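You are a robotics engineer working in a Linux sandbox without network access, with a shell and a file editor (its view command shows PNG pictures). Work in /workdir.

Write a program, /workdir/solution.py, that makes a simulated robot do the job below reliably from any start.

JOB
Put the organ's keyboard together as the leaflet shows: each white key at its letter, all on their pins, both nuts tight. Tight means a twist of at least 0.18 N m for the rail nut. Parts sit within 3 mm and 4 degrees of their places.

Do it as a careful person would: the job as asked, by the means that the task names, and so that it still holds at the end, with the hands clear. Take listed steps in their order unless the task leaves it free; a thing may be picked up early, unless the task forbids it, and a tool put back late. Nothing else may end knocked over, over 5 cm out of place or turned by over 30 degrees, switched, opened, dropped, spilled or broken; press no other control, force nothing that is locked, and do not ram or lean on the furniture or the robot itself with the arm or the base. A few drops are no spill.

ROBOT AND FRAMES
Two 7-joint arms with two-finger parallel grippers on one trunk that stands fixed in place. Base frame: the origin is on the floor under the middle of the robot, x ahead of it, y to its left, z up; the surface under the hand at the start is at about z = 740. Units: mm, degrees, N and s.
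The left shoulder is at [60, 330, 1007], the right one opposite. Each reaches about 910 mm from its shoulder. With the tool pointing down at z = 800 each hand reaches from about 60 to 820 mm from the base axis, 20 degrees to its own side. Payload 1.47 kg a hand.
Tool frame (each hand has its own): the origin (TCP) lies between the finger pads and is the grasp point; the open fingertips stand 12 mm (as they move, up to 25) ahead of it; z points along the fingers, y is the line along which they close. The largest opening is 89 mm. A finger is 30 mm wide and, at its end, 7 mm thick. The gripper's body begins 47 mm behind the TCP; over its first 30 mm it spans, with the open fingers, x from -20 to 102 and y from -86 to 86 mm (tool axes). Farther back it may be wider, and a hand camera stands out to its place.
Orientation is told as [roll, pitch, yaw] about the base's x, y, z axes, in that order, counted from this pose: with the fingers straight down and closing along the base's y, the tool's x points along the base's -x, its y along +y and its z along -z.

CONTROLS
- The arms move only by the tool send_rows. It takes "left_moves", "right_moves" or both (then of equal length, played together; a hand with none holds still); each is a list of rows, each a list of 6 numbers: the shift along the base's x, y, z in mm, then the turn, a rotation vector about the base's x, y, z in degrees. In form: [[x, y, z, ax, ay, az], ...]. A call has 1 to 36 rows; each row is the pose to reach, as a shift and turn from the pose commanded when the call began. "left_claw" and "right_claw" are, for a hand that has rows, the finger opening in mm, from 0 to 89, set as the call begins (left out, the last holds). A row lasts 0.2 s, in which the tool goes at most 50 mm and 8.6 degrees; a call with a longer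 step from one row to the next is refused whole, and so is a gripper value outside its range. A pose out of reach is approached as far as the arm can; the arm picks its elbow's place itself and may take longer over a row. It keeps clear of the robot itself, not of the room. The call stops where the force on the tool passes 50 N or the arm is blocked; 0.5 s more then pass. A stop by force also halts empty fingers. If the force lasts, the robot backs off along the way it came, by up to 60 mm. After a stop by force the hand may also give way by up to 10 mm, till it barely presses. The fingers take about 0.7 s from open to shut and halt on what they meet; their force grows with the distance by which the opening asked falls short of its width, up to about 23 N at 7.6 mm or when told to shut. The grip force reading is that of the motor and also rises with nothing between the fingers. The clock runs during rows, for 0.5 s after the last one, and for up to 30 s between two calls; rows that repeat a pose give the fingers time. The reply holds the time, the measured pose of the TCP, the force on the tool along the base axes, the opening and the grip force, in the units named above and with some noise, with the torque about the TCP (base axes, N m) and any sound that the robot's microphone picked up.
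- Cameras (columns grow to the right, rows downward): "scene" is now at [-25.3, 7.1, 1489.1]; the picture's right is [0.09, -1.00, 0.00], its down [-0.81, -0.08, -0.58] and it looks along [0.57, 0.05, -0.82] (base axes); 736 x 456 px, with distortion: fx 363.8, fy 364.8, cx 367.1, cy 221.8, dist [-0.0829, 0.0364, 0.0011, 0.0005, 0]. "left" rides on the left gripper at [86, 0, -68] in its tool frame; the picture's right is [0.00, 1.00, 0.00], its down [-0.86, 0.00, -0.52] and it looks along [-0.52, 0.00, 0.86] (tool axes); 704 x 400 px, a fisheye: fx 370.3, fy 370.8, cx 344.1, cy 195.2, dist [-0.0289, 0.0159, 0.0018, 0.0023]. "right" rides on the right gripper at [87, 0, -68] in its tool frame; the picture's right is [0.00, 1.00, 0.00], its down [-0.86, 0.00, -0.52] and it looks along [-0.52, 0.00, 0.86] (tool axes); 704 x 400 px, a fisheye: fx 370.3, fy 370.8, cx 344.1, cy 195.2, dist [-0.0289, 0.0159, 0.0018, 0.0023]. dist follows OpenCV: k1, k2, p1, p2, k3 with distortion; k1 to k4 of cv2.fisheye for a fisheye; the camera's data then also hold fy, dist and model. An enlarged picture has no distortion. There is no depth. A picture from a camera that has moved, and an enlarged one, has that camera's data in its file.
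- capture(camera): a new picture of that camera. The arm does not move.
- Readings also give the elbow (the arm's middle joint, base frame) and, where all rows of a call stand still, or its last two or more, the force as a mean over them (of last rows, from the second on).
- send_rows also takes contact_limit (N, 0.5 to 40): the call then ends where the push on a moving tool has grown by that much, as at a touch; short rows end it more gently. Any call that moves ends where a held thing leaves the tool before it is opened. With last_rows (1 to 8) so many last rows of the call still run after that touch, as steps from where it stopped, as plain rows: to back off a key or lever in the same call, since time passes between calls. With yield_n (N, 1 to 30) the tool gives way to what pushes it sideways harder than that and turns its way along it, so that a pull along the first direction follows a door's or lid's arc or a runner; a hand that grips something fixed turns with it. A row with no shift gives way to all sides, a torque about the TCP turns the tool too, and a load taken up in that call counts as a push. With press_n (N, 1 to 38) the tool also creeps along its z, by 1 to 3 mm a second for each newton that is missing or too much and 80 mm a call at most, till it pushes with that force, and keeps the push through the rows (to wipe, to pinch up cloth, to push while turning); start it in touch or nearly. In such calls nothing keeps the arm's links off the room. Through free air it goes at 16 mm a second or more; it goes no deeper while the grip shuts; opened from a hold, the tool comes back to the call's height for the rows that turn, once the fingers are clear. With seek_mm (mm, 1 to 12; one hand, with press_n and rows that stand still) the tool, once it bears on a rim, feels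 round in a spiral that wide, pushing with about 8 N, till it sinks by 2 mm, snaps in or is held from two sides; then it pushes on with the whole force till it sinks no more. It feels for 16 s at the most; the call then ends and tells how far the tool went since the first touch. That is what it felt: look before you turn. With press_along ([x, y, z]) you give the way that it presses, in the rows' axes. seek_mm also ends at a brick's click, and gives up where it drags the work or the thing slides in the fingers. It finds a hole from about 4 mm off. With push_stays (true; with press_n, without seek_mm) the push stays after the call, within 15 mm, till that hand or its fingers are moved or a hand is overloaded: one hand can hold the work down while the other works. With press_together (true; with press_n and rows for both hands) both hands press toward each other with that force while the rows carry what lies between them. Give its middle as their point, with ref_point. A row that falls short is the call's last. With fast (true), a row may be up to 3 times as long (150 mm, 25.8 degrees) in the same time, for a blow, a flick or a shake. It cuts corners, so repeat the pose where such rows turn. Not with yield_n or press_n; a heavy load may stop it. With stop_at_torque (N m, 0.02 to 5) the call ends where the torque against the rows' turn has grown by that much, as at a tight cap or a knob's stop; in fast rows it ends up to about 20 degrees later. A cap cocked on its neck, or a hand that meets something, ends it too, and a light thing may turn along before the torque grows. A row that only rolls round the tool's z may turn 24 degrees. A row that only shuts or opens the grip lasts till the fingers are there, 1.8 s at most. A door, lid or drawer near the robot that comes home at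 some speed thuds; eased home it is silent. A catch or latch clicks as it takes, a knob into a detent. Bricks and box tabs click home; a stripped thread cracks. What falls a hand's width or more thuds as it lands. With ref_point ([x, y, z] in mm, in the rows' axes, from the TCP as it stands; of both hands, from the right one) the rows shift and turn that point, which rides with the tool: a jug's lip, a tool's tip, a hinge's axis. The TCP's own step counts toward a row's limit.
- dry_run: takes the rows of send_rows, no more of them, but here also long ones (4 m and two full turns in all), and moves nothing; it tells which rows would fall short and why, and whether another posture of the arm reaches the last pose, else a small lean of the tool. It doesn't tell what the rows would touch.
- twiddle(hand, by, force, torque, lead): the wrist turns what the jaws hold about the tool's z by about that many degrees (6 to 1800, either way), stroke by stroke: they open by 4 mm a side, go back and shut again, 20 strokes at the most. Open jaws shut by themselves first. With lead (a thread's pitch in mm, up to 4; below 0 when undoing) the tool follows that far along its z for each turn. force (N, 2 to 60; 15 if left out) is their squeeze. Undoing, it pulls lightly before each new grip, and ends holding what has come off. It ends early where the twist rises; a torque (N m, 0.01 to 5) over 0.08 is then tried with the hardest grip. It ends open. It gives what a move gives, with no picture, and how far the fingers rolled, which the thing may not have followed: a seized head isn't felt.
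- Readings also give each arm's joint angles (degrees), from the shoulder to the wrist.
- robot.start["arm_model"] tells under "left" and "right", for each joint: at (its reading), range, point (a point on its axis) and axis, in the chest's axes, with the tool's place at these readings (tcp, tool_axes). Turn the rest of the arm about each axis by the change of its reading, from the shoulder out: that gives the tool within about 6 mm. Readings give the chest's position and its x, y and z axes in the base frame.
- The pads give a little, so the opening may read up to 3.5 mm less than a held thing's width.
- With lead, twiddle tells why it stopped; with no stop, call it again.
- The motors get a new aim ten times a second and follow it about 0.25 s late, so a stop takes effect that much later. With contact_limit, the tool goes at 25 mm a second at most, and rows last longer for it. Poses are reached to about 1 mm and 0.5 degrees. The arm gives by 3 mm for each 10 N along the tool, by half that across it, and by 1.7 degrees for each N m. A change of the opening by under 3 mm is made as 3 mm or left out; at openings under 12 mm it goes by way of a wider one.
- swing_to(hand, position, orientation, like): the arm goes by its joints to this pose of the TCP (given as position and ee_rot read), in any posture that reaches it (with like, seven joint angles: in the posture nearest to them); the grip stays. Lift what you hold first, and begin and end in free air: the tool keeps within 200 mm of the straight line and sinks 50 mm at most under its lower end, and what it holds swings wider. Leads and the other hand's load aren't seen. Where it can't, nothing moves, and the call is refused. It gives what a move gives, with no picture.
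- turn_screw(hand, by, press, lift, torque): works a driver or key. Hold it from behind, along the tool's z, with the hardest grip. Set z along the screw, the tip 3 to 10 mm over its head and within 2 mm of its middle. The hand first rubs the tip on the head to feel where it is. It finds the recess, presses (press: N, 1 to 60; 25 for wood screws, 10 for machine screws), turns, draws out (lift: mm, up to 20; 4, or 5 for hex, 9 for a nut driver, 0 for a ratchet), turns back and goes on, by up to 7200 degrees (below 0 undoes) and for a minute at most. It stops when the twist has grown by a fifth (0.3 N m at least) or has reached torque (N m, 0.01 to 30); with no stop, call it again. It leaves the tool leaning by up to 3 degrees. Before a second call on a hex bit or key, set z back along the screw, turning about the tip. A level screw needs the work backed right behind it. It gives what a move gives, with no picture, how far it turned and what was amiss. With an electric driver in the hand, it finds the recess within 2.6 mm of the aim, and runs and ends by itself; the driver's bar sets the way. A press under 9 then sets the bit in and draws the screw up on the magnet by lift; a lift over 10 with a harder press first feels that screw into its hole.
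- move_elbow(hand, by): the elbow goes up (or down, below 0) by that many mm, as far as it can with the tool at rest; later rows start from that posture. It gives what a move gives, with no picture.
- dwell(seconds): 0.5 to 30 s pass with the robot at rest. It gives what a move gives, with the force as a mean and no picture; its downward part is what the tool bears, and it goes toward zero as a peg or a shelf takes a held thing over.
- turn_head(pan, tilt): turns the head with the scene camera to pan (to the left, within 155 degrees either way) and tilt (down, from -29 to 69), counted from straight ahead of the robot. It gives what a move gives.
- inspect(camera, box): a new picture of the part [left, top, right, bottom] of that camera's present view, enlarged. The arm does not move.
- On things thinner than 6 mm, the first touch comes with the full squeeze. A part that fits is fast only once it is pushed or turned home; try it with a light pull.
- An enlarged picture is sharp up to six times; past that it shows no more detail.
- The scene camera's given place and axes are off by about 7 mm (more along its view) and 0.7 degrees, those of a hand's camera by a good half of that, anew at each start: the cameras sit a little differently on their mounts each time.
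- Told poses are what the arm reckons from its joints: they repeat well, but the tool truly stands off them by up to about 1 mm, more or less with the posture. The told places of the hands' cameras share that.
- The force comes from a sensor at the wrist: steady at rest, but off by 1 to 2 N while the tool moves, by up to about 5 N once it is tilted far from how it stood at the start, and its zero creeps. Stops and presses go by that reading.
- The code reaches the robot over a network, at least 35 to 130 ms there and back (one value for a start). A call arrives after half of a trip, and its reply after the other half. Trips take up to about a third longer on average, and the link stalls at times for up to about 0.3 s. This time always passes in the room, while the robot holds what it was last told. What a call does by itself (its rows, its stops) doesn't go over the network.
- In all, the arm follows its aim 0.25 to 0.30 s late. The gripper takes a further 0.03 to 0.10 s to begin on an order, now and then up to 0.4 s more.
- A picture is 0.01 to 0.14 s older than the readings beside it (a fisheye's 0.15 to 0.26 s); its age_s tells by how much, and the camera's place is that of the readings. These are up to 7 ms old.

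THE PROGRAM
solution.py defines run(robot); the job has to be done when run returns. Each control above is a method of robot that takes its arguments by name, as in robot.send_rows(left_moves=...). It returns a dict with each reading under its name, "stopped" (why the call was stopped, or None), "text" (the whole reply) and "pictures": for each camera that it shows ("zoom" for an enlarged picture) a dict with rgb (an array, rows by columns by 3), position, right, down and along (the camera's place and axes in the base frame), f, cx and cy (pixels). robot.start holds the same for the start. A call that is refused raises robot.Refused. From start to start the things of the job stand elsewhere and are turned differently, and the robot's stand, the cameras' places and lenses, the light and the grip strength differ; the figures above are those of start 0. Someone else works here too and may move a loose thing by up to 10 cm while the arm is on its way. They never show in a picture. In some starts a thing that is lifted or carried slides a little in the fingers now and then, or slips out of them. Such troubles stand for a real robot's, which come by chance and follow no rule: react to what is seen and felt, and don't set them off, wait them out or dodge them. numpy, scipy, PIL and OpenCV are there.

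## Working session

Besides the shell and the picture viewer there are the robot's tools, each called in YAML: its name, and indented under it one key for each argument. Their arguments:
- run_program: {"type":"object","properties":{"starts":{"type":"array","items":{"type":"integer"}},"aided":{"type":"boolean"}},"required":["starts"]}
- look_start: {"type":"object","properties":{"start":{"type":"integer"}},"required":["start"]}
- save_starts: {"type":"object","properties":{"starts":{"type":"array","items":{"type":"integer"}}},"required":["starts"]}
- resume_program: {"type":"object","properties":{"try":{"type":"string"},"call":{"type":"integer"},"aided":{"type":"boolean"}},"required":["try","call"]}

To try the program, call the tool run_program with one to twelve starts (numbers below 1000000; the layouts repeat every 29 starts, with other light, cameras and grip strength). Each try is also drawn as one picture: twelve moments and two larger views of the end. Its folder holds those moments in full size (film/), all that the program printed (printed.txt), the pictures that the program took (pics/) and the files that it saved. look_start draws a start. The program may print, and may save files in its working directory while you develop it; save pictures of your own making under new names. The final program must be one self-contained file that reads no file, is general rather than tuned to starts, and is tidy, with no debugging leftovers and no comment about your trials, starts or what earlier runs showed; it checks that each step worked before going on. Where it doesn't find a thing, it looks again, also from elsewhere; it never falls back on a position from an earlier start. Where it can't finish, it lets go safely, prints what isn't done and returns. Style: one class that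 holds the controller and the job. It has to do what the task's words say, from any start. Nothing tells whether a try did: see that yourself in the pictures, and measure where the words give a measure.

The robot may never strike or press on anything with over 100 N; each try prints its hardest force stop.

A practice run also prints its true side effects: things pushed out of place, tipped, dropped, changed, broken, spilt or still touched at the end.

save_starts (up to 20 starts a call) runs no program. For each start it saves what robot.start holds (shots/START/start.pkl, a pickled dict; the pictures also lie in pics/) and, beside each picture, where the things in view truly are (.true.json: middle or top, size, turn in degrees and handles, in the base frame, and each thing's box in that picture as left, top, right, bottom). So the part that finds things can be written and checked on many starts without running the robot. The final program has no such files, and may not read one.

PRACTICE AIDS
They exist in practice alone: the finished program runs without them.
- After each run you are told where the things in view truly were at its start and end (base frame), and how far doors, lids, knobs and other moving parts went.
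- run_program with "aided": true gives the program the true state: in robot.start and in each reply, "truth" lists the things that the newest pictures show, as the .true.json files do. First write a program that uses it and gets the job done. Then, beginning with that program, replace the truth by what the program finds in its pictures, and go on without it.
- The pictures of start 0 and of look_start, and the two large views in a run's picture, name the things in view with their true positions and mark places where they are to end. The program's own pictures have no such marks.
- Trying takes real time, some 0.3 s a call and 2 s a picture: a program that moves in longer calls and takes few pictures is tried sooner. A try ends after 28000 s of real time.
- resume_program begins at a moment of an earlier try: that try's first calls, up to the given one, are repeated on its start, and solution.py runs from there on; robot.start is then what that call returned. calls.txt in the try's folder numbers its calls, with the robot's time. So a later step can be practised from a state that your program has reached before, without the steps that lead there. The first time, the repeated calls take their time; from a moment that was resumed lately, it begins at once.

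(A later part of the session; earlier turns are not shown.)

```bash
            clear = shifted(self.aim[hand], (-np.clip(x - 550, 0, 150), 0, max(0, TABLE + 200 - z)))
            self.send(hand, glide(hand, self.aim[hand], clear))
            self.swing(hand, resting(hand))

    def set_out(self, hand, target):
        """Clears the way for a hand and sets its posture; a drifted elbow would wind up the shoulder."""
        if not self.held or self.held.hand == hand:
            self.park(OTHER[hand])
        if self.parked(hand):
            via = 0.75 * target[:3, 3] + 0.25 * resting(hand)[:3, 3]
            via[2] = max(via[2], TABLE + 220)
            self.swing(hand, tool_pose(hand, via, DOWN[:3, 2], twist_of(hand, target)))
        elif apart(self.aim[hand], target)[0] > 100:
            if abs(self.reading[f'{hand}_joint angles'][2]) > 18:
                self.reading = self.robot.move_elbow(hand=hand, by=150)
            if abs(self.reading[f'{hand}_joint angles'][2]) > 40:
                self.rise(hand, 130)
                self.swing(hand, self.aim[hand])

    def travel(self, hand, target, opening=None):
        """Goes to a pose by a way that keeps the hand and its load clear of everything known."""
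        self.set_out(hand, target)
        start, room = self.aim[hand], self.room()
        fingers = gripper(round(max(opening or 0, self.width(hand))))
        load = self.held if self.held and self.held.hand == hand else None

        def clearance(tool):
            free = gap(KINDS[load.name].shape, tool @ inverse(load.grip), room) if load else 30
            return min(free, gap(fingers, tool, room), MOST_STRETCH + 1 - stretch_of(hand, tool))

        wanted, best = min(8, clearance(start), clearance(target)) - 0.5, None
        levels = (0,) * (apart(start, target)[0] < 200) + (105, 130, 170, 240, 320)
        for level, pull in itertools.product(levels, (0, 70, 160, 260)):
            ends = [raised(pose, max(0, TABLE + level - pose[2, 3])) for pose in (start, target)]
            pulled = [shifted(pose, (-np.clip(pose[0, 3] - 330, 0, pull), 0, 0)) for pose in ends]
            stops = [start, ends[0], *pulled, ends[1], target]
            legs = [(a, b) for a, b in zip(stops, stops[1:]) if max(apart(a, b)) > 0.01]
            if any(abs(twist_of(hand, b)) > 168 for _, b in legs):
                continue
            free = wanted
            for pose in itertools.chain.from_iterable(glide(hand, a, b, 14) for a, b in legs):
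                free = min(free, clearance(pose))
                if best and free <= best[0]:
                    break
            if best is None or free > best[0]:
                best = free, legs
            if free >= wanted:
                break
        if best is None or best[0] < min(wanted, 0.5):
            self.failed.append((hand, target))
            raise Trouble(f'the {hand} hand has no free way')
        poses = [pose for a, b in best[1] for pose in glide(hand, a, b, 30 if load else 45) + [b]]
        self.move(hand, poses or [target], opening)

    def settle(self, place):
        """Brings the held part to a place as exactly as the joints' friction lets it."""
        hand = self.held.hand
        aim = target = place @ self.held.grip
        for _ in range(5):
            self.straight(hand, aim)
            error = misplaced(self.held.name, self.held_pose(), place)
            if abs(error[:, :2]).max() < 0.45 and abs(error[:, 2]).max() < 1.2:
                return
            step = 0.7 * step_between(self.tool(hand), target)
            aim = frame(aim[:3, 3] + step[:3], step[3:]) @ frame(-aim[:3, 3]) @ aim

    # ---- what is known of the room

    def things(self, without=()):
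        """The organ, the leaflet and the parts, each as (shape, pose)."""
        parts = [seat.part for seat in self.seats if seat.part] + self.loose
        return [(BED, self.bed), (LEAFLET, self.leaflet),
                *solids_of(part for part in parts if all(part is not other for other in without))]

    def room(self, without=()):
        """Points on everything in the way, each with the margin to keep from it."""
        clouds = [(top_side(shape, pose), 4 if shape is LEAFLET else 0.5) for shape, pose in self.things(without)]
        points = [np.c_[cloud, np.full(len(cloud), margin)] for cloud, margin in [*clouds, (self.clutter, 8)]]
        return Record(points=np.concatenate(points), walls=(self.table[0] - 20, self.table[1] + 20))

    def missing(self):
        """The names of the parts that are still needed and whose place is not known."""
        needed = Counter(seat.name for seat in self.seats if not seat.part)
        return list((needed - Counter(part.name for part in self.loose)).elements())

    def forget(self, part):
        self.loose = [other for other in self.loose if other is not part]
        for seat in self.seats:
            if seat.part is part:
                seat.part = None

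    def lose(self, part):
        """Notes that a part has to be looked for round the place where it was last."""
        self.forget(part)
        self.lost.append(centre_of(part))

    def held_pose(self):
        return self.tool(self.held.hand) @ inverse(self.held.grip)

    def unhold(self):
        part, self.held = Record(name=self.held.name, pose=self.held_pose()), None
        return part

    def check_held(self):
        if self.held and self.width(self.held.hand) < self.held.width - 4:
            part = self.unhold()
            self.lose(part)
            raise Trouble(f'the {part.name} part slipped out of the fingers')

    # ---- looking

    def picture(self, camera, box):
        shot = self.robot.inspect(camera=camera, box=[float(side) for side in box])['pictures']['zoom']
        view = make_view(shot, [(gripper(round(self.width(hand))), self.tool(hand)) for hand in SHOULDERS])
        view.pose = (view.pose if camera == 'scene' else self.tool(camera) @ HAND_CAMERA) @ self.mount[camera]
        return view

    def overview(self, pan, tilt):
        """The table from the head camera, stitched from enlarged pictures."""
        for hand in SHOULDERS:
            self.park(hand)
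        self.reading = self.robot.turn_head(pan=pan, tilt=tilt)
        boxes = [(0, 0, 736, 456)] + [(x, y, x + 246, y + 152) for y in (75, 210) for x in (10, 245, 480)]
        return stitch([self.picture('scene', box) for box in boxes], 1100)

    def close_up(self, hand, points):
        """A hand camera's picture that holds as much of the points as it can."""
        lens = self.lenses[hand]
        local = carry(inverse(self.tool(hand) @ HAND_CAMERA), points)
        slopes = (local[:, :2] / np.maximum(local[:, 2:], 10)).clip(-1.2, 1.2)
        middle = ((slopes.min(0) + slopes.max(0)) / 2).clip(-0.5, 0.5)
        half = np.clip(np.ptp(slopes, axis=0).max() * 0.55, 0.4, 0.95)
        rays = middle + [(-half, 0), (half, 0), (0, 0)]
        radius = np.linalg.norm(rays, axis=1, keepdims=True) + 1e-9
        pixels = lens['f'] * np.arctan(radius) * rays / radius + (lens['cx'], lens['cy'])
        row = np.clip((pixels[:, 1].min() + pixels[:, 1].max()) / 2, 8, 392)
        return self.picture(hand, (max(pixels[0, 0], 0), row - 8, min(pixels[1, 0], 704), row + 8))

    def get_bearings(self):
        """Finds table, organ and leaflet, calibrates the three cameras on the organ, and finds the parts."""
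        for pan, tilt in self.HEAD_POSES:
            view = self.overview(pan, tilt)
            try:
                seen = find_bed(view)
                self.table, self.leaflet = find_table(view), find_leaflet(view, seen)
                break
            except Trouble as trouble:
                print(f'{trouble}; looking again')
        else:
            raise Trouble('organ and leaflet were not found')
        self.bed = flat(*seen[:2, 3], TABLE, yaw_of(seen))
        self.bed = flat(*np.mean([self.calibrate(hand) for hand in SHOULDERS], axis=0))
        self.mount['scene'] = inverse(view.pose) @ self.bed @ inverse(seen) @ view.pose
        view.pose = view.pose @ self.mount['scene']
        self.table, self.leaflet = find_table(view), find_leaflet(view, self.bed)
        self.loose, self.clutter = find_parts(view, self.missing(), self.things(), self.table)
        self.leads = self.look_around()

    def calibrate(self, hand):
        """Finds how a hand's camera sits from views all round the organ; returns the organ's x, y, z and yaw."""
        sightings, room, blockers = [], self.room(), self.things()[1:]
        offsets = around(28, 2), around(28, 2), around(12, 4), STILL, STILL, around(1.5, 1.5)
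        for twist, height in ((-135, 150), (-45, 150), (45, 150), (135, 150), (90, 190), (0, 190), (-90, 190)):
            tool = tool_pose(hand, carry(self.bed, (-85, 0, height)), DOWN[:3, 2], twist) @ frame((30, 0, 0))
            while stretch_of(hand, tool) > 625 or gap(gripper(89), tool, room) < 20:
                tool = tool_pose(hand, tool[:3, 3] + 10 * unit(SHOULDERS[hand] - tool[:3, 3]), DOWN[:3, 2], twist)
            self.travel(hand, tool, 89)
            view = self.close_up(hand, carry(self.bed, BED.corners))
            pose = search([view], BED, self.bed, blockers, offsets)
            found = fit([view], BED, pose, blockers, (10, 10, 10, 2, 2, 2), (10, 8, 6, 4, 3, 2, 2))
            if found.support > 0.45:
                sightings.append((view.pose, inverse(view.pose) @ found.pose))
            if len(sightings) == 4:
                break
        if len(sightings) < 3:
            raise Trouble(f'the {hand} camera does not make out the organ')

        def misfit(x):
            errors = [step_between(camera @ frame(x[:3], x[3:6]) @ seen, flat(*x[6:])) / np.repeat((0.6, 0.15), 3)
                      for camera, seen in sightings]
            return np.concatenate([*errors, x[:6] / np.repeat((8, 1), 3), [(x[8] - TABLE) / 0.3]])

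        x = optimize.least_squares(misfit, np.r_[np.zeros(6), self.bed[:3, 3], yaw_of(self.bed)], loss='soft_l1').x
        self.mount[hand] = frame(x[:3], x[3:6])
        return x[6:]

    def sight(self, hand, part):
        """Measures a loose part and its neighbours with the hand camera above it, and makes sure of its kind."""
        view = self.close_up(hand, carry(part.pose, KINDS[part.name].shape.corners * 1.1))
        blockers = self.things([part])
        if stands_on_table(part.pose):
            whites = [seat.name for seat in self.seats if seat.name in WHITE_KEYS and not seat.part]
            found = match(view, whites if part.name in whites else [part.name], middle_of(part.name, part.pose),
                          blockers, (9, 9, 15 if part.name == 'nut' else 3))[0]
        else:
            found = refit([view], part, blockers)
        if found.support < 0.5 or letter_shows(view, found.name, found.pose, blockers) is False:
            self.lose(part)
            raise Trouble(f'the {part.name} part does not lie as it was seen')
        for other in self.loose:
            if other.name == found.name != part.name:
                other.name = part.name
        part.name, part.pose = found.name, found.pose
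        for other in self.loose:
            if other is not part and stands_on_table(other.pose) and near_each_other(part, other):
                seen = match(view, [other.name], middle_of(other.name, other.pose), self.things([other]), (3, 6, 1.5))[0]
                if seen.support > 0.6 and seen.seen > 50:
                    other.pose = seen.pose

    def look_down_on(self, centre):
        """Four pictures from a hand camera above a point of the table, from other places each time."""
        self.scans += 1
        hand = min(SHOULDERS, key=lambda each: np.linalg.norm(SHOULDERS[each] - centre))
        outward, room = unit((centre - SHOULDERS[hand]) * (1, 1, 0)), self.room()
        tool = tool_pose(hand, centre + (0, 0, 200), unit(0.45 * outward - (0, 0, 1)), 0)
        tool = shifted(tool, centre + (0, 0, 300 + 15 * (self.scans % 3)) - (tool @ HAND_CAMERA)[:3, 3])
        tools = [shifted(tool, carry(flat(yaw=yaw + 30 * self.scans), 45 * outward)) for yaw in range(0, 360, 90)]
        for _ in range(40):
            if all(reaches(hand, tool) and gap(gripper(89), tool, room) > 15 for tool in tools):
                break
            tools = [shifted(tool, 10 * unit((400, 0, TABLE) - centre)) for tool in tools]
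        views = []
        for tool in tools:
            self.travel(hand, tool, 89)
            views.append(self.picture(hand, (75, 187, 613, 203)))
        return views

    def scan(self, centre):
        """Finds the parts round a point of the table afresh, however they lie."""
        centre = np.r_[np.clip(centre[:2], self.table[0] + 60, self.table[1] - 60), TABLE]
        views = self.look_down_on(centre)
        for part in self.loose:
            if np.linalg.norm(centre_of(part) - centre) < SCAN_REACH:
                found = refit(views, part, self.things([part]))
                if found.support > 0.55:
                    part.pose = found.pose
                elif found.support < 0.4 and found.seen > len(KINDS[part.name].shape.points):
                    self.forget(part)
        points = relief(views, centre)
        while self.missing() and (found := find_stray(views, self.missing(), points, self.things(), self.table)):
            self.loose.append(found)
            self.clutter = self.clutter[distances(self.clutter, KINDS[found.name].shape, found.pose) > 75]

    def look_around(self):
        """Leads to the missing parts: places to scan, each with the part that the head camera takes to be there."""
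        for pan, tilt in self.HEAD_POSES:
            view = self.overview(pan, tilt)
            parts, self.clutter = find_parts(view, self.missing(), self.things(), self.table)
            places = [carry(self.bed, BED.middle)]
            yield from ((centre_of(part), part) for part in parts)
            for patch in odd_patches(view, self.things(), self.table):
                if len(places) < 6 and np.linalg.norm(places - patch.mean(0), axis=1).min() > 100:
                    places.append(patch.mean(0))
            yield from ((place, None) for place in places)

    def account_for_parts(self):
        """Scans where parts were lost, and follows the leads as long as any part is missing."""
        while self.lost:
            self.scan(self.lost.pop())
            if not self.missing() or not self.leads.gi_frame:
                self.leads = self.look_around()
        while self.missing() and (lead := next(self.leads, None)):
            place, part = lead
            self.scan(place)
            if part and part.name in self.missing():
                self.loose.append(part)

    def bed_in(self, view):
        """The organ's pose as this very picture shows it, so that the arm's and the camera's errors cancel."""
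        blockers = self.things()[1:] + ([(KINDS[self.held.name].shape, self.held_pose())] if self.held else [])
        offsets = around(3, 0.6), around(3, 0.6), around(2, 1), STILL, STILL, STILL
        pose = search([view], BED, self.bed, blockers, offsets)
        return fit([view], BED, pose, blockers, np.repeat((1.5, 0.2), 3), (5, 4, 3, 2, 2), self.bed).pose

    def measure_held(self, also=np.zeros((0, 3))):
        """Finds how the part lies in the fingers; it may have slid along them or tipped between them."""
        held, expected, blockers = self.held, self.held_pose(), self.things()
        shape = KINDS[held.name].shape
        view = self.close_up(held.hand, np.r_[carry(expected, shape.corners), also])
        axes = [0, 1, 2, 3, 4, 5] if abs(held.grip[1, 1]) > 0.7 else [0, 2, 1, 3, 5, 4]
        fits = []
        for reach, rise, tip in ((2, 2, 2), (8, 5, 8), (24, 9, 21)):
            offsets = (around(reach, 1 + reach / 40), around(0.6, 0.6), around(rise, 1 + rise / 20),
                       STILL, around(tip, 1 + tip / 40), STILL)
            pose = search([view], shape, expected, blockers, [offsets[axis] for axis in axes])
            fits.append(fit([view], shape, pose, blockers, np.take((2, 0.7, 1, 0.5, 1.5, 0.5), axes), (5, 4, 3, 2, 2)))
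            fits[-1].support -= reach / 300
            if fits[-1].support > 0.65:
                break
        found = max(fits, key=lambda each: each.support)
        held.measured = found.support > 0.45
        if not held.measured:
            raise Trouble(f'the {held.name} part does not lie in the fingers as it should')
        held.grip = inverse(found.pose) @ self.tool(held.hand)
        return view

    # ---- planning

    def strain(self, hand, tool):
        """A cost for poses near the arm's limits, and for those like one that has failed."""
        steps = [step_between(tool, pose) for other, pose in self.failed if other == hand]
        alike = sum(np.hypot(*step[:2]) < 15 and np.linalg.norm(step[3:]) < 10 for step in steps)
        return max(0, abs(twist_of(hand, tool)) - 135) / 3 + max(0, stretch_of(hand, tool) - 610) / 3 + 25 * alike

    def approach(self, hand, part, grip, room, turn=0):
        """The tool pose and the opening to take a part with a grip, or None. A turn skews the fingers to a bar."""
        pivot = side_frame(part.name, grip.side) @ flat(grip.hold)
        tool = part.pose @ pivot @ flat(yaw=turn) @ inverse(pivot) @ grip.pose
        look, skew = drawn_back(tool, LOOK_HEIGHT), 0 if part.name == 'nut' else turn
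        lean = np.degrees(np.arccos(np.clip(-tool[2, 2], -1, 1)))
        if lean > 62 or not (reaches(hand, tool) and reaches(hand, look)) or gap(gripper(LOOK_OPENING), look, room) < 4:
            return None
        for spare in (25, 35, 45, 55) if skew else (9, 5):
            opening = min(round(grip.width + spare), 89)
            if gap(gripper(opening), tool, room) > 1 and gap(gripper(opening), drawn_back(tool, 20), room) > 1:
                cost = grip.cost + 8 * (spare == 5) + abs(skew) + max(0, lean - abs(grip.pitch)) / 2
                return Record(hand=hand, part=part, grip=grip, tool=tool, opening=opening, seat_pose=None,
                              cost=cost + self.strain(hand, tool))
        return None

    @staticmethod
    def release_height(seat, hand, grip, width, place, room, spare):
        """How far above its place a part must be let go for the fingers to stay clear, or None."""
        tool, fingers = place @ grip, gripper(round(width + 4.5))
        if reaches(hand, tool, spare) and reaches(hand, raised(tool, seat.entry + 20), spare):
            for height in span(0, min(seat.engaged - 3, 17), 1):
                if gap(fingers, raised(tool, height), room) > 0.6:
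                    return height
        return None

    def ways(self, name, side):
        """The hands and grips that get a part with this side up to its seat, or else nearer to upright."""
        if side:
            return turnings(name, side)
        seat = next(seat for seat in self.seats if seat.name == name and not seat.part)
        room, ways = self.room(self.loose), []
        for hand, grip in itertools.product(SHOULDERS, grips_for(name, 0)):
            options = []
            for pose in seat.poses if abs(grip.pitch) <= 25 and grip.cost <= 38 else ():
                height = self.release_height(seat, hand, grip.pose, grip.width, self.bed @ pose, room, 10)
                if height is not None:
                    cost = height + self.strain(hand, self.bed @ pose @ grip.pose)
                    options.append(Record(hand=hand, grip=grip, pose=pose, cost=cost))
            ways += sorted(options, key=lambda way: way.cost)[:1]
        return sorted(ways, key=lambda way: way.cost + way.grip.cost)

    def direct_plan(self, part, ways, room):
        """The cheapest way to take a part by one of the ways that get it on, or None."""
        best = None
        for way in ways:
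            if best and way.cost + way.grip.cost >= best.cost:
                break
            for spin in spins_for(part.name, way.grip.side):
                if plan := self.approach(way.hand, part, way.grip, room, spin):
                    plan.cost, plan.seat_pose = plan.cost + way.cost, way.pose
                    best = plan if best is None or plan.cost < best.cost else best
        return best

    def fetch_plan(self, part, side, room):
        """The cheapest way to take a part at all; a skew grip turns a bar on the table as the fingers close."""
        shape, others, best = KINDS[part.name].shape, self.room([part]), None
        skews = (15, -15, 30, -30, 45, -45) if part.name != 'nut' and stands_on_table(part.pose) else ()
        for grip, turn, hand in itertools.product(grips_for(part.name, side), (*spins_for(part.name, side), *skews),
                                                  SHOULDERS):
            swept = np.linspace(0, turn, abs(turn) // 5 + 1)[1:] if skews else ()
            if best and grip.cost + 5 * len(swept) >= best.cost:
                continue
            plan, pivot = self.approach(hand, part, grip, room, turn), flat(grip.hold)
            if plan and (best is None or plan.cost < best.cost) and all(
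                    gap(shape, raised(part.pose @ pivot @ flat(yaw=yaw) @ inverse(pivot), 3), others) > 2
                    for yaw in swept):
                best = plan
        return best

    def plan(self, parts, hands=tuple(SHOULDERS)):
        """The best way to take one of the parts, or None. The hands named are preferred."""
        room, ways = self.room(), functools.lru_cache(self.ways)
        choices = [(part, side) for part in parts for side in sides_up(part)]
        plans = []
        for (part, side), hand in itertools.product(choices, SHOULDERS):
            if plan := self.direct_plan(part, [way for way in ways(part.name, side) if way.hand == hand], room):
                plan.cost += 30 * (hand not in hands) + 30 * bool(side)
                plans.append(plan)
        if all(plan.cost > 110 for plan in plans):
            for plan in filter(None, (self.fetch_plan(part, side, room) for part, side in choices)):
                plan.cost += 110
                plans.append(plan)
        return min(plans, key=lambda plan: plan.cost, default=None)

    def resting_place(self, side):
        """A free place for the held part with this side up, if possible one from which it gets on; or None.

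        The pose is as far above the table as the fingers need.
        """
        held, room = self.held, self.room()
        fingers, tool = gripper(round(held.width + 12)), lying(held.name, side) @ held.grip
        drop = max(0, 1 - carry(tool, fingers.corners)[:, 2].min())
        if drop > 7:
            return None
        ways, options = self.ways(held.name, side), []
        for place in free_places(held.name, side, np.array([470, SHOULDERS[held.hand][1] / 3]), room):
            tool = raised(place, drop) @ held.grip
            if (reaches(held.hand, raised(tool, LOOK_HEIGHT)) and self.strain(held.hand, tool) == 0
                    and gap(fingers, raised(tool, 5), room) > 4):
                plan = self.direct_plan(Record(name=held.name, pose=place), ways, room)
                options.append((plan.cost - ways[0].cost - ways[0].grip.cost if plan else 999, raised(place, drop)))
                if options[-1][0] < 12 or len(options) > 60:
                    break
        return min(options, key=lambda option: option[0])[1] if options else None

    def fingertip_plan(self, spots, room):
        """The hand and tool pose that put the closed fingers' lowest edge on one of the spots."""
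        plans = []
        for spot, hand, yaw, pitch in itertools.product(spots, SHOULDERS, (0, 180), PITCHES):
            tool = (spot @ flat(yaw=yaw) @ frame(turn=(0, pitch, 0)) @ DOWN
                    @ frame((15 * np.sign(pitch), 0, -tips_ahead(0))))
            if reaches(hand, tool) and reaches(hand, raised(tool, 35)):
                cost = abs(pitch) + sum(apart(self.aim[hand], tool)) / 10 + self.strain(hand, tool)
                plans.append(Record(hand=hand, tool=tool, cost=cost))
        for plan in sorted(plans, key=lambda each: each.cost):
            if gap(gripper(0), raised(plan.tool, 4), room) > 1.5:
                return plan
        raise Trouble('no fingertip can get there')

    # ---- handling one part

    def grasp(self, hand, name, grip, tool):
        """Feels its way to a tool pose and closes the fingers on a part."""
        opening = self.width(hand)
        if self.feel(hand, tool, 5) > 3:
            self.failed.append((hand, tool))
            raise Trouble(f'a finger landed on something by the {name} part')
        width = self.set_fingers(hand, 0)
        if abs(width - grip.width) > 2.2:
            self.failed.append((hand, tool))
            self.set_fingers(hand, opening)
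            raise Trouble(f'the fingers closed to {width} mm, not on the {name} part')
        self.held = Record(name=name, hand=hand, grip=grip.pose, side=grip.side, width=width, measured=False)

    def pick_up(self, parts):
        """Takes one of the parts and lifts it clear; returns the plan it followed."""
        plan, hand = self.plan(parts), None
        for _ in range(3):
            if plan is None:
                self.drag(parts[0])
                raise Trouble(f'no hand could get round the {parts[0].name} part')
            if plan.hand == hand:
                break
            hand, parts, name = plan.hand, [plan.part], plan.part.name
            self.travel(hand, drawn_back(plan.tool, LOOK_HEIGHT), LOOK_OPENING)
            self.sight(hand, plan.part)
            if plan.part.name != name:
                raise Trouble(f'the key taken for {name} is {plan.part.name}')
            plan = self.plan(parts, [hand]) if _ < 2 else None
        self.travel(plan.hand, drawn_back(plan.tool, 40), plan.opening)
        self.forget(plan.part)
        try:
            self.grasp(plan.hand, plan.part.name, plan.grip, plan.tool)
        except Trouble:
            self.lose(plan.part)
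            raise
        self.straight(plan.hand, drawn_back(plan.tool, 42), stride=10)
        self.measure_held()
        return plan

    def drag(self, part):
        """Draws a part that the fingers cannot get round into the open, with a fingertip on its top."""
        shape, others = KINDS[part.name].shape, self.room([part])
        top = top_side(shape, part.pose)
        top = top[np.hypot(*(top - centre_of(part))[:, :2].T) < 15]
        spot = *centre_of(part)[:2], top[:, 2].max()
        plan = self.fingertip_plan([flat(*spot, yaw) for yaw in range(0, 180, 45)], self.room())
        homeward = unit((450, 0, spot[2]) - np.array(spot))

        def openness(shift):
            gaps = [min(gap(shape, shifted(part.pose, u * shift + (0, 0, 3)), others),
                        gap(gripper(0), shifted(plan.tool, u * shift), others)) for u in span(0.2, 1, 0.2)]
            return sum(np.minimum(gaps, 3)) + shift @ homeward / 40

        shift = max((carry(flat(yaw=yaw), (45, 0, 0)) for yaw in range(0, 360, 20)), key=openness)
        self.travel(plan.hand, raised(plan.tool, 30), 0)
        self.lose(part)
        self.feel(plan.hand, raised(plan.tool, -6), 3)
        start = self.aim[plan.hand]
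        self.send(plan.hand, glide(plan.hand, start, shifted(start, shift), 3), press_n=5, press_along=[0, 0, -1])

    def hand_over(self, grip):
        """The other hand takes the held bar with a grip on its next side."""
        name, giver, taker = self.held.name, self.held.hand, OTHER[self.held.hand]
        shape, room = KINDS[name].shape, self.room()
        turned = frame(turn=(-45 if taker == 'left' else 45, 0, 0)) @ flat(yaw=180) @ DOWN @ inverse(grip.pose)
        places = [shifted(turned, (x, y, TABLE + z) - carry(turned, shape.middle))
                  for z in (85, 110, 150) for x in (480, 440) for y in (0, 50, -50)]
        place = min(places, key=lambda each: sum(
            self.strain(hand, each @ pose) + 10 * max(0, 15 - gap(gripper(50), each @ pose, room))
            for hand, pose in ((giver, self.held.grip), (taker, grip.pose))) + 10 * max(0, 15 - gap(shape, each, room)))
        self.travel(giver, place @ self.held.grip)
        self.measure_held()
        if (grip := taking_over(giver, name, self.held.grip)) is None:
            return
        tool, back = self.held_pose() @ grip.pose, frame((0, 0, -75))
        self.travel(taker, tool @ back, grip.width + 14)
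        try:
            self.straight(taker, tool @ frame((0, 0, -35)), stride=15)
            self.grasp(taker, name, grip, tool)
            self.set_fingers(giver, self.width(giver) + 14)
        finally:
            empty = giver if self.held and self.held.hand == taker else taker
            self.straight(empty, self.aim[empty] @ back, stride=15)
        self.measure_held()

    def let_go(self, rise):
        """Opens the fingers a little and draws them up; returns the part as it was left."""
        hand, part = self.held.hand, self.unhold()
        self.set_fingers(hand, self.width(hand) + 4.5)
        self.send(hand, glide(hand, self.aim[hand], raised(self.aim[hand], rise), 12))
        return part

    def put_down(self):
        """Lays the held part on a free spot of the table, as nearly upright as the grip allows."""
        side, place = next(((side, place) for side in (0, 1, 3, 2) if (place := self.resting_place(side)) is not None),
                           (None, None))
        if place is None:
            raise Trouble(f'there is no room to put the {self.held.name} part down')
        held = self.held
        self.travel(held.hand, raised(place, 42) @ held.grip)
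        if held.measured:
            self.measure_held()
            self.travel(held.hand, raised(place, 42) @ held.grip)
        left = self.feel(held.hand, raised(place, -1.5) @ held.grip, 2.5)
        if left > 7 and held.measured:
            self.clutter = np.r_[self.clutter, ring(carry(place, KINDS[held.name].shape.skin[:, :3])[:, :2], TABLE + left)]
            raise Trouble(f'something lies where the {held.name} part was to be put down')
        part = self.let_go(45)
        if held.measured and side == held.side == 0:
            part.pose = flat(*part.pose[:2, 3], TABLE, yaw_of(part.pose))
            self.loose.append(part)
        else:
            self.lose(part)

    # ---- seating a part

    def line_up(self, seat, pose):
        """Holds the part above its seat; returns the organ's pose as seen from there, and the height to let go at."""
        held, hover = self.held, self.bed @ raised(pose, seat.entry + 14)
        for _ in range(3):
            self.travel(held.hand, hover @ held.grip)
            view = self.measure_held(carry(self.bed, BED.corners))
            height = self.release_height(seat, held.hand, held.grip, held.width, self.bed @ pose, self.room(), 0)
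            if height is not None and abs(misplaced(held.name, self.held_pose(), hover)).max() < 4:
                return self.bed_in(view), height
            if height is None:
                break
        raise Trouble(f'the {held.name} part has slid too far in the fingers')

    def slide_on(self, place, entry, height):
        """Lets the held part down over its pins or studs; a first touch is only the rim of a hole."""
        self.settle(raised(place, entry))
        target, left = raised(self.aim[self.held.hand], height - entry), np.inf
        for limit in (3, 6, 6, 6):
            before, left = left, self.feel(self.held.hand, target, limit)
            if left < 1.5 or left > before - 1:
                break

    def slot_in(self, place, height):
        """Works the strip into its slots: one end first, then along to that slot's back, then the other end."""
        hand, grip = self.held.hand, self.held.grip
        sign = -1 if grip[0, 3] > 0 else 1

        def pose(inward, across, up, tilt, swing):
            return nudged(place, np.array([-sign * inward, across, up, 0, sign * tilt, swing]), np.array([110 * sign, 0, 0]))

        wiggle, low = np.sin(np.arange(25) * np.pi / 4), max(height, 15)
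        poses = [pose(4, 1.3 * wave, up, 3, 0) for wave, up in zip(wiggle, np.linspace(25, low, 25))]
        poses += [pose(inward, 0, low, 3, 0) for inward in np.linspace(4, -1.2, 6)]
        poses += [pose(-1.2, 0, low, tilt, 0.34 * wave) for wave, tilt in zip(wiggle, np.linspace(3, 0, 25))]
        self.settle(raised(poses[0], 3))
        self.send(hand, [each @ grip for each in poses + [pose(0, 0, height, 0, 0)] * 2], contact_limit=20)

    def put_on(self, seat, pose):
        """Lets the held part down on its seat, and lets go once it is seen to be well on its way."""
        hand, name = self.held.hand, self.held.name
        for nudge in ((0, 0), (0, 0.9), (0, -0.9), (1.2, 0), (-1.2, 0)):
            bed, height = self.line_up(seat, pose)
            if name == 'strip':
                self.slot_in(bed @ pose @ flat(*nudge), height)
            else:
                self.slide_on(bed @ pose @ seat.bias @ flat(*nudge), seat.entry, height)
            self.measure_held()
            if misplaced(name, self.held_pose(), bed @ pose)[:, 2].max() < seat.engaged:
                seat.part = Record(name=name, pose=self.bed @ pose)
                self.let_go(45)
                return
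            self.straight(hand, raised(self.aim[hand], 25), stride=8)
        raise Trouble(f'the {seat.label} does not slide down')

    def height_at(self, spot):
        """Feels with a fingertip how far above a spot the surface is; a part that hangs is helped down gently."""
        plan = self.fingertip_plan([spot], self.room())
        self.travel(plan.hand, raised(plan.tool, 30), 0)
        for limit in (3, 7):
            self.feel(plan.hand, raised(plan.tool, -6), limit)
            if (height := self.tool(plan.hand)[2, 3] - plan.tool[2, 3]) < 2.5:
                break
        self.straight(plan.hand, raised(plan.tool, 30), stride=15)
        return height

    def check_seated(self, seat):
        if any(abs(self.height_at(self.bed @ probe)) > 2.8 for probe in seat.probes):
            self.lose(seat.part)
            raise Trouble(f'the {seat.label} does not sit right')

    # ---- the nuts

    def stroke_plan(self, nut):
        """The hand, grip and sweep for turning a nut in strokes; the tool leans if the stud is far off."""
        room, best = self.room([nut]), None
        for sweep, grip, spin, hand in itertools.product((120, 90, 60), grips_for('nut', 0), spins_for('nut', 0),
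                                                         SHOULDERS):
            cost, start = grip.cost + (120 - sweep) / 3, flat(yaw=spin) @ grip.pose
            if best and cost >= best.cost or abs(grip.pitch) > 25:
                continue
            tools = [raised(nut.pose, rise) @ flat(yaw=-turn) @ start for turn in span(0, sweep, 15) for rise in (0, -7)]
            twists = [twist_of(hand, tool) for tool in tools]
            cost += max(self.strain(hand, tool) for tool in tools) + abs(np.mean(twists)) / 50
            if (np.ptp(twists) < 180 and (best is None or cost < best.cost) and reaches(hand, raised(tools[0], 40))
                    and all(reaches(hand, tool) and gap(gripper(NUT_OPENING), tool, room) > 0.5 for tool in tools)):
                best = Record(hand=hand, grip=start, width=grip.width, sweep=sweep, cost=cost)
        if best is None:
            raise Trouble('no hand can turn the nut')
        return best

    def stroke(self, plan, place, sink):
        """Turns a nut by one stroke and goes back open; returns the angle at which it resisted, or None."""
        hand = plan.hand
        turn = [raised(place, -sink * u) @ flat(yaw=-plan.sweep * u) @ plan.grip for u in span(0, 1, 6 / plan.sweep)]
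        stopped = self.send(hand, turn[1:], stop_at_torque=self.TIGHT)
        turned = np.clip(-yaw_of(self.tool(hand) @ inverse(place @ plan.grip)), 1, plan.sweep)
        self.set_fingers(hand, NUT_OPENING)
        self.move(hand, [raised(place, -sink) @ flat(yaw=-angle) @ plan.grip for angle in span(0, turned, 8)[-2::-1]])
        return turned if stopped and 'torque' in stopped else None

    def tighten(self, nut):
        """Runs a nut down in strokes until it resists, twice running, with more than the twist wanted."""
        plan = self.stroke_plan(nut)
        hand, resisted = plan.hand, None
        self.travel(hand, raised(nut.pose @ plan.grip, 40), NUT_OPENING)
        place = self.bed_in(self.close_up(hand, carry(self.bed, BED.corners))) @ inverse(self.bed) @ nut.pose
        thread = THREAD_TOP - RAIL_TOP
        if self.feel(hand, place @ plan.grip, 5) > 3:
            self.failed.append((hand, place @ plan.grip))
            raise Trouble('a finger landed on something by the nut')
        for _ in range(12 * 360 // plan.sweep):
            if abs(self.set_fingers(hand, 0) - plan.width) > 3:
                break
            sink = min(plan.sweep / 360, thread)
            before, resisted = resisted, self.stroke(plan, place, sink)
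            place, thread = raised(place, -sink), thread - sink
            if before and resisted and resisted < 50:
                nut.pose = place
                self.rise(hand, 130)
                return
        self.set_fingers(hand, NUT_OPENING)
        self.lose(nut)
        raise Trouble('the nut does not get tight')

    # ---- the job

    def recover(self):
        """Backs off from whatever went wrong, lays down what is held, and finds what is lost."""
        if self.held or self.lost:
            for hand in SHOULDERS:
                self.rise(hand, 115)
        if self.held:
            self.put_down()
        self.account_for_parts()

    def bring_part(self, seat):
        """Gets a part onto a seat, or a step nearer to it. Parts that lie on others or on the organ go first."""
        parts = [part for part in self.loose if part.name == seat.name]
        for part, pose in itertools.product(parts, seat.poses):
            if (abs(misplaced(seat.name, part.pose, self.bed @ pose)) < (2.5, 2.5, 7 if seat.name == 'nut' else 2.5)).all():
                self.forget(part)
                seat.part = Record(name=seat.name, pose=self.bed @ pose)
                return
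        parts = [part for part in self.loose if lies_on_something(part)] or parts
        if not parts:
            self.leads = self.look_around()
            raise Trouble(f'no {seat.name} part is in sight')
        plan = self.pick_up(parts)
        if plan.seat_pose is not None and plan.part.name == seat.name:
            self.put_on(seat, plan.seat_pose)
            return
        if plan.grip.side and plan.part.name != 'nut' and (grip := taking_over(plan.hand, plan.part.name, self.held.grip)):
            self.hand_over(grip)
        self.put_down()

    def complete(self, seat):
        self.failed = []
        for _ in range(self.ATTEMPTS):
            try:
                self.recover()
                if not seat.part:
                    self.bring_part(seat)
                if seat.part:
                    self.tighten(seat.part) if seat.name == 'nut' else self.check_seated(seat)
                    seat.done = True
                    return
            except (Trouble, self.robot.Refused) as trouble:
                print(f'{seat.label}: {trouble}')
        raise Trouble(f'the {seat.label} could not be fitted')

    def withdraw(self):
        """Sets down whatever is still held, right where it is, and takes the hands away."""
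        if self.held:
            hand = self.held.hand
            self.feel(hand, raised(self.aim[hand], TABLE + 10 - self.aim[hand][2, 3]), 2.5)
            self.let_go(45)
        for hand in SHOULDERS:
            self.park(hand)

    def run(self):
        try:
            self.get_bearings()
            for seat in self.seats:
                if not seat.done:
                    self.complete(seat)
        except (Trouble, self.robot.Refused) as trouble:
            print(f'Giving up: {trouble}. Not done: {", ".join(seat.label for seat in self.seats if not seat.done)}.')
        with contextlib.suppress(Trouble, self.robot.Refused):
            self.withdraw()


def run(robot):
    KeyboardAssembler(robot).run()
E
python3 - <<'E'
import re
def sub(f,a,b):
    s=open(f).read(); assert a in s,(f,a); open(f,'w').write(s.replace(a,b))
sub('src/a_geometry.py','import functools\nimport itertools\n','import contextlib\nimport functools\nimport itertools\nfrom collections import Counter\n')
sub('src/c_vision.py',"DOWN = np.diag","OTHER = {'left': 'right', 'right': 'left'}\nDOWN = np.diag")
sub('src/c_vision.py','''def glide(hand, start, end, stride=40.0, first_twist=None):''','''def resting(hand):
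    return tool_pose(hand, SHOULDERS[hand] + (200, 0, 230), DOWN[:3, 2], 0)


def glide(hand, start, end, stride=40.0):''')
sub('src/c_vision.py','twist_of(hand, start) if first_twist is None else first_twist, ','twist_of(hand, start), ')
sub('src/d_finding.py','''def solids_of(parts):''','''def centre_of(part):
    return carry(part.pose, KINDS[part.name].shape.middle)


def stands_on_table(pose):
    return pose[2, 2] > 0.998 and abs(pose[2, 3] - TABLE) < 4


def near_each_other(part, other):
    return distances(top_side(KINDS[part.name].shape, part.pose)[::7], KINDS[other.name].shape, other.pose).min() < 40


def solids_of(parts):''')
E
```

```text
Traceback (most recent call last):
  File "<stdin>", line 5, in <module>
  File "<stdin>", line 3, in sub
AssertionError: ('src/c_vision.py', 'DOWN = np.diag')
```

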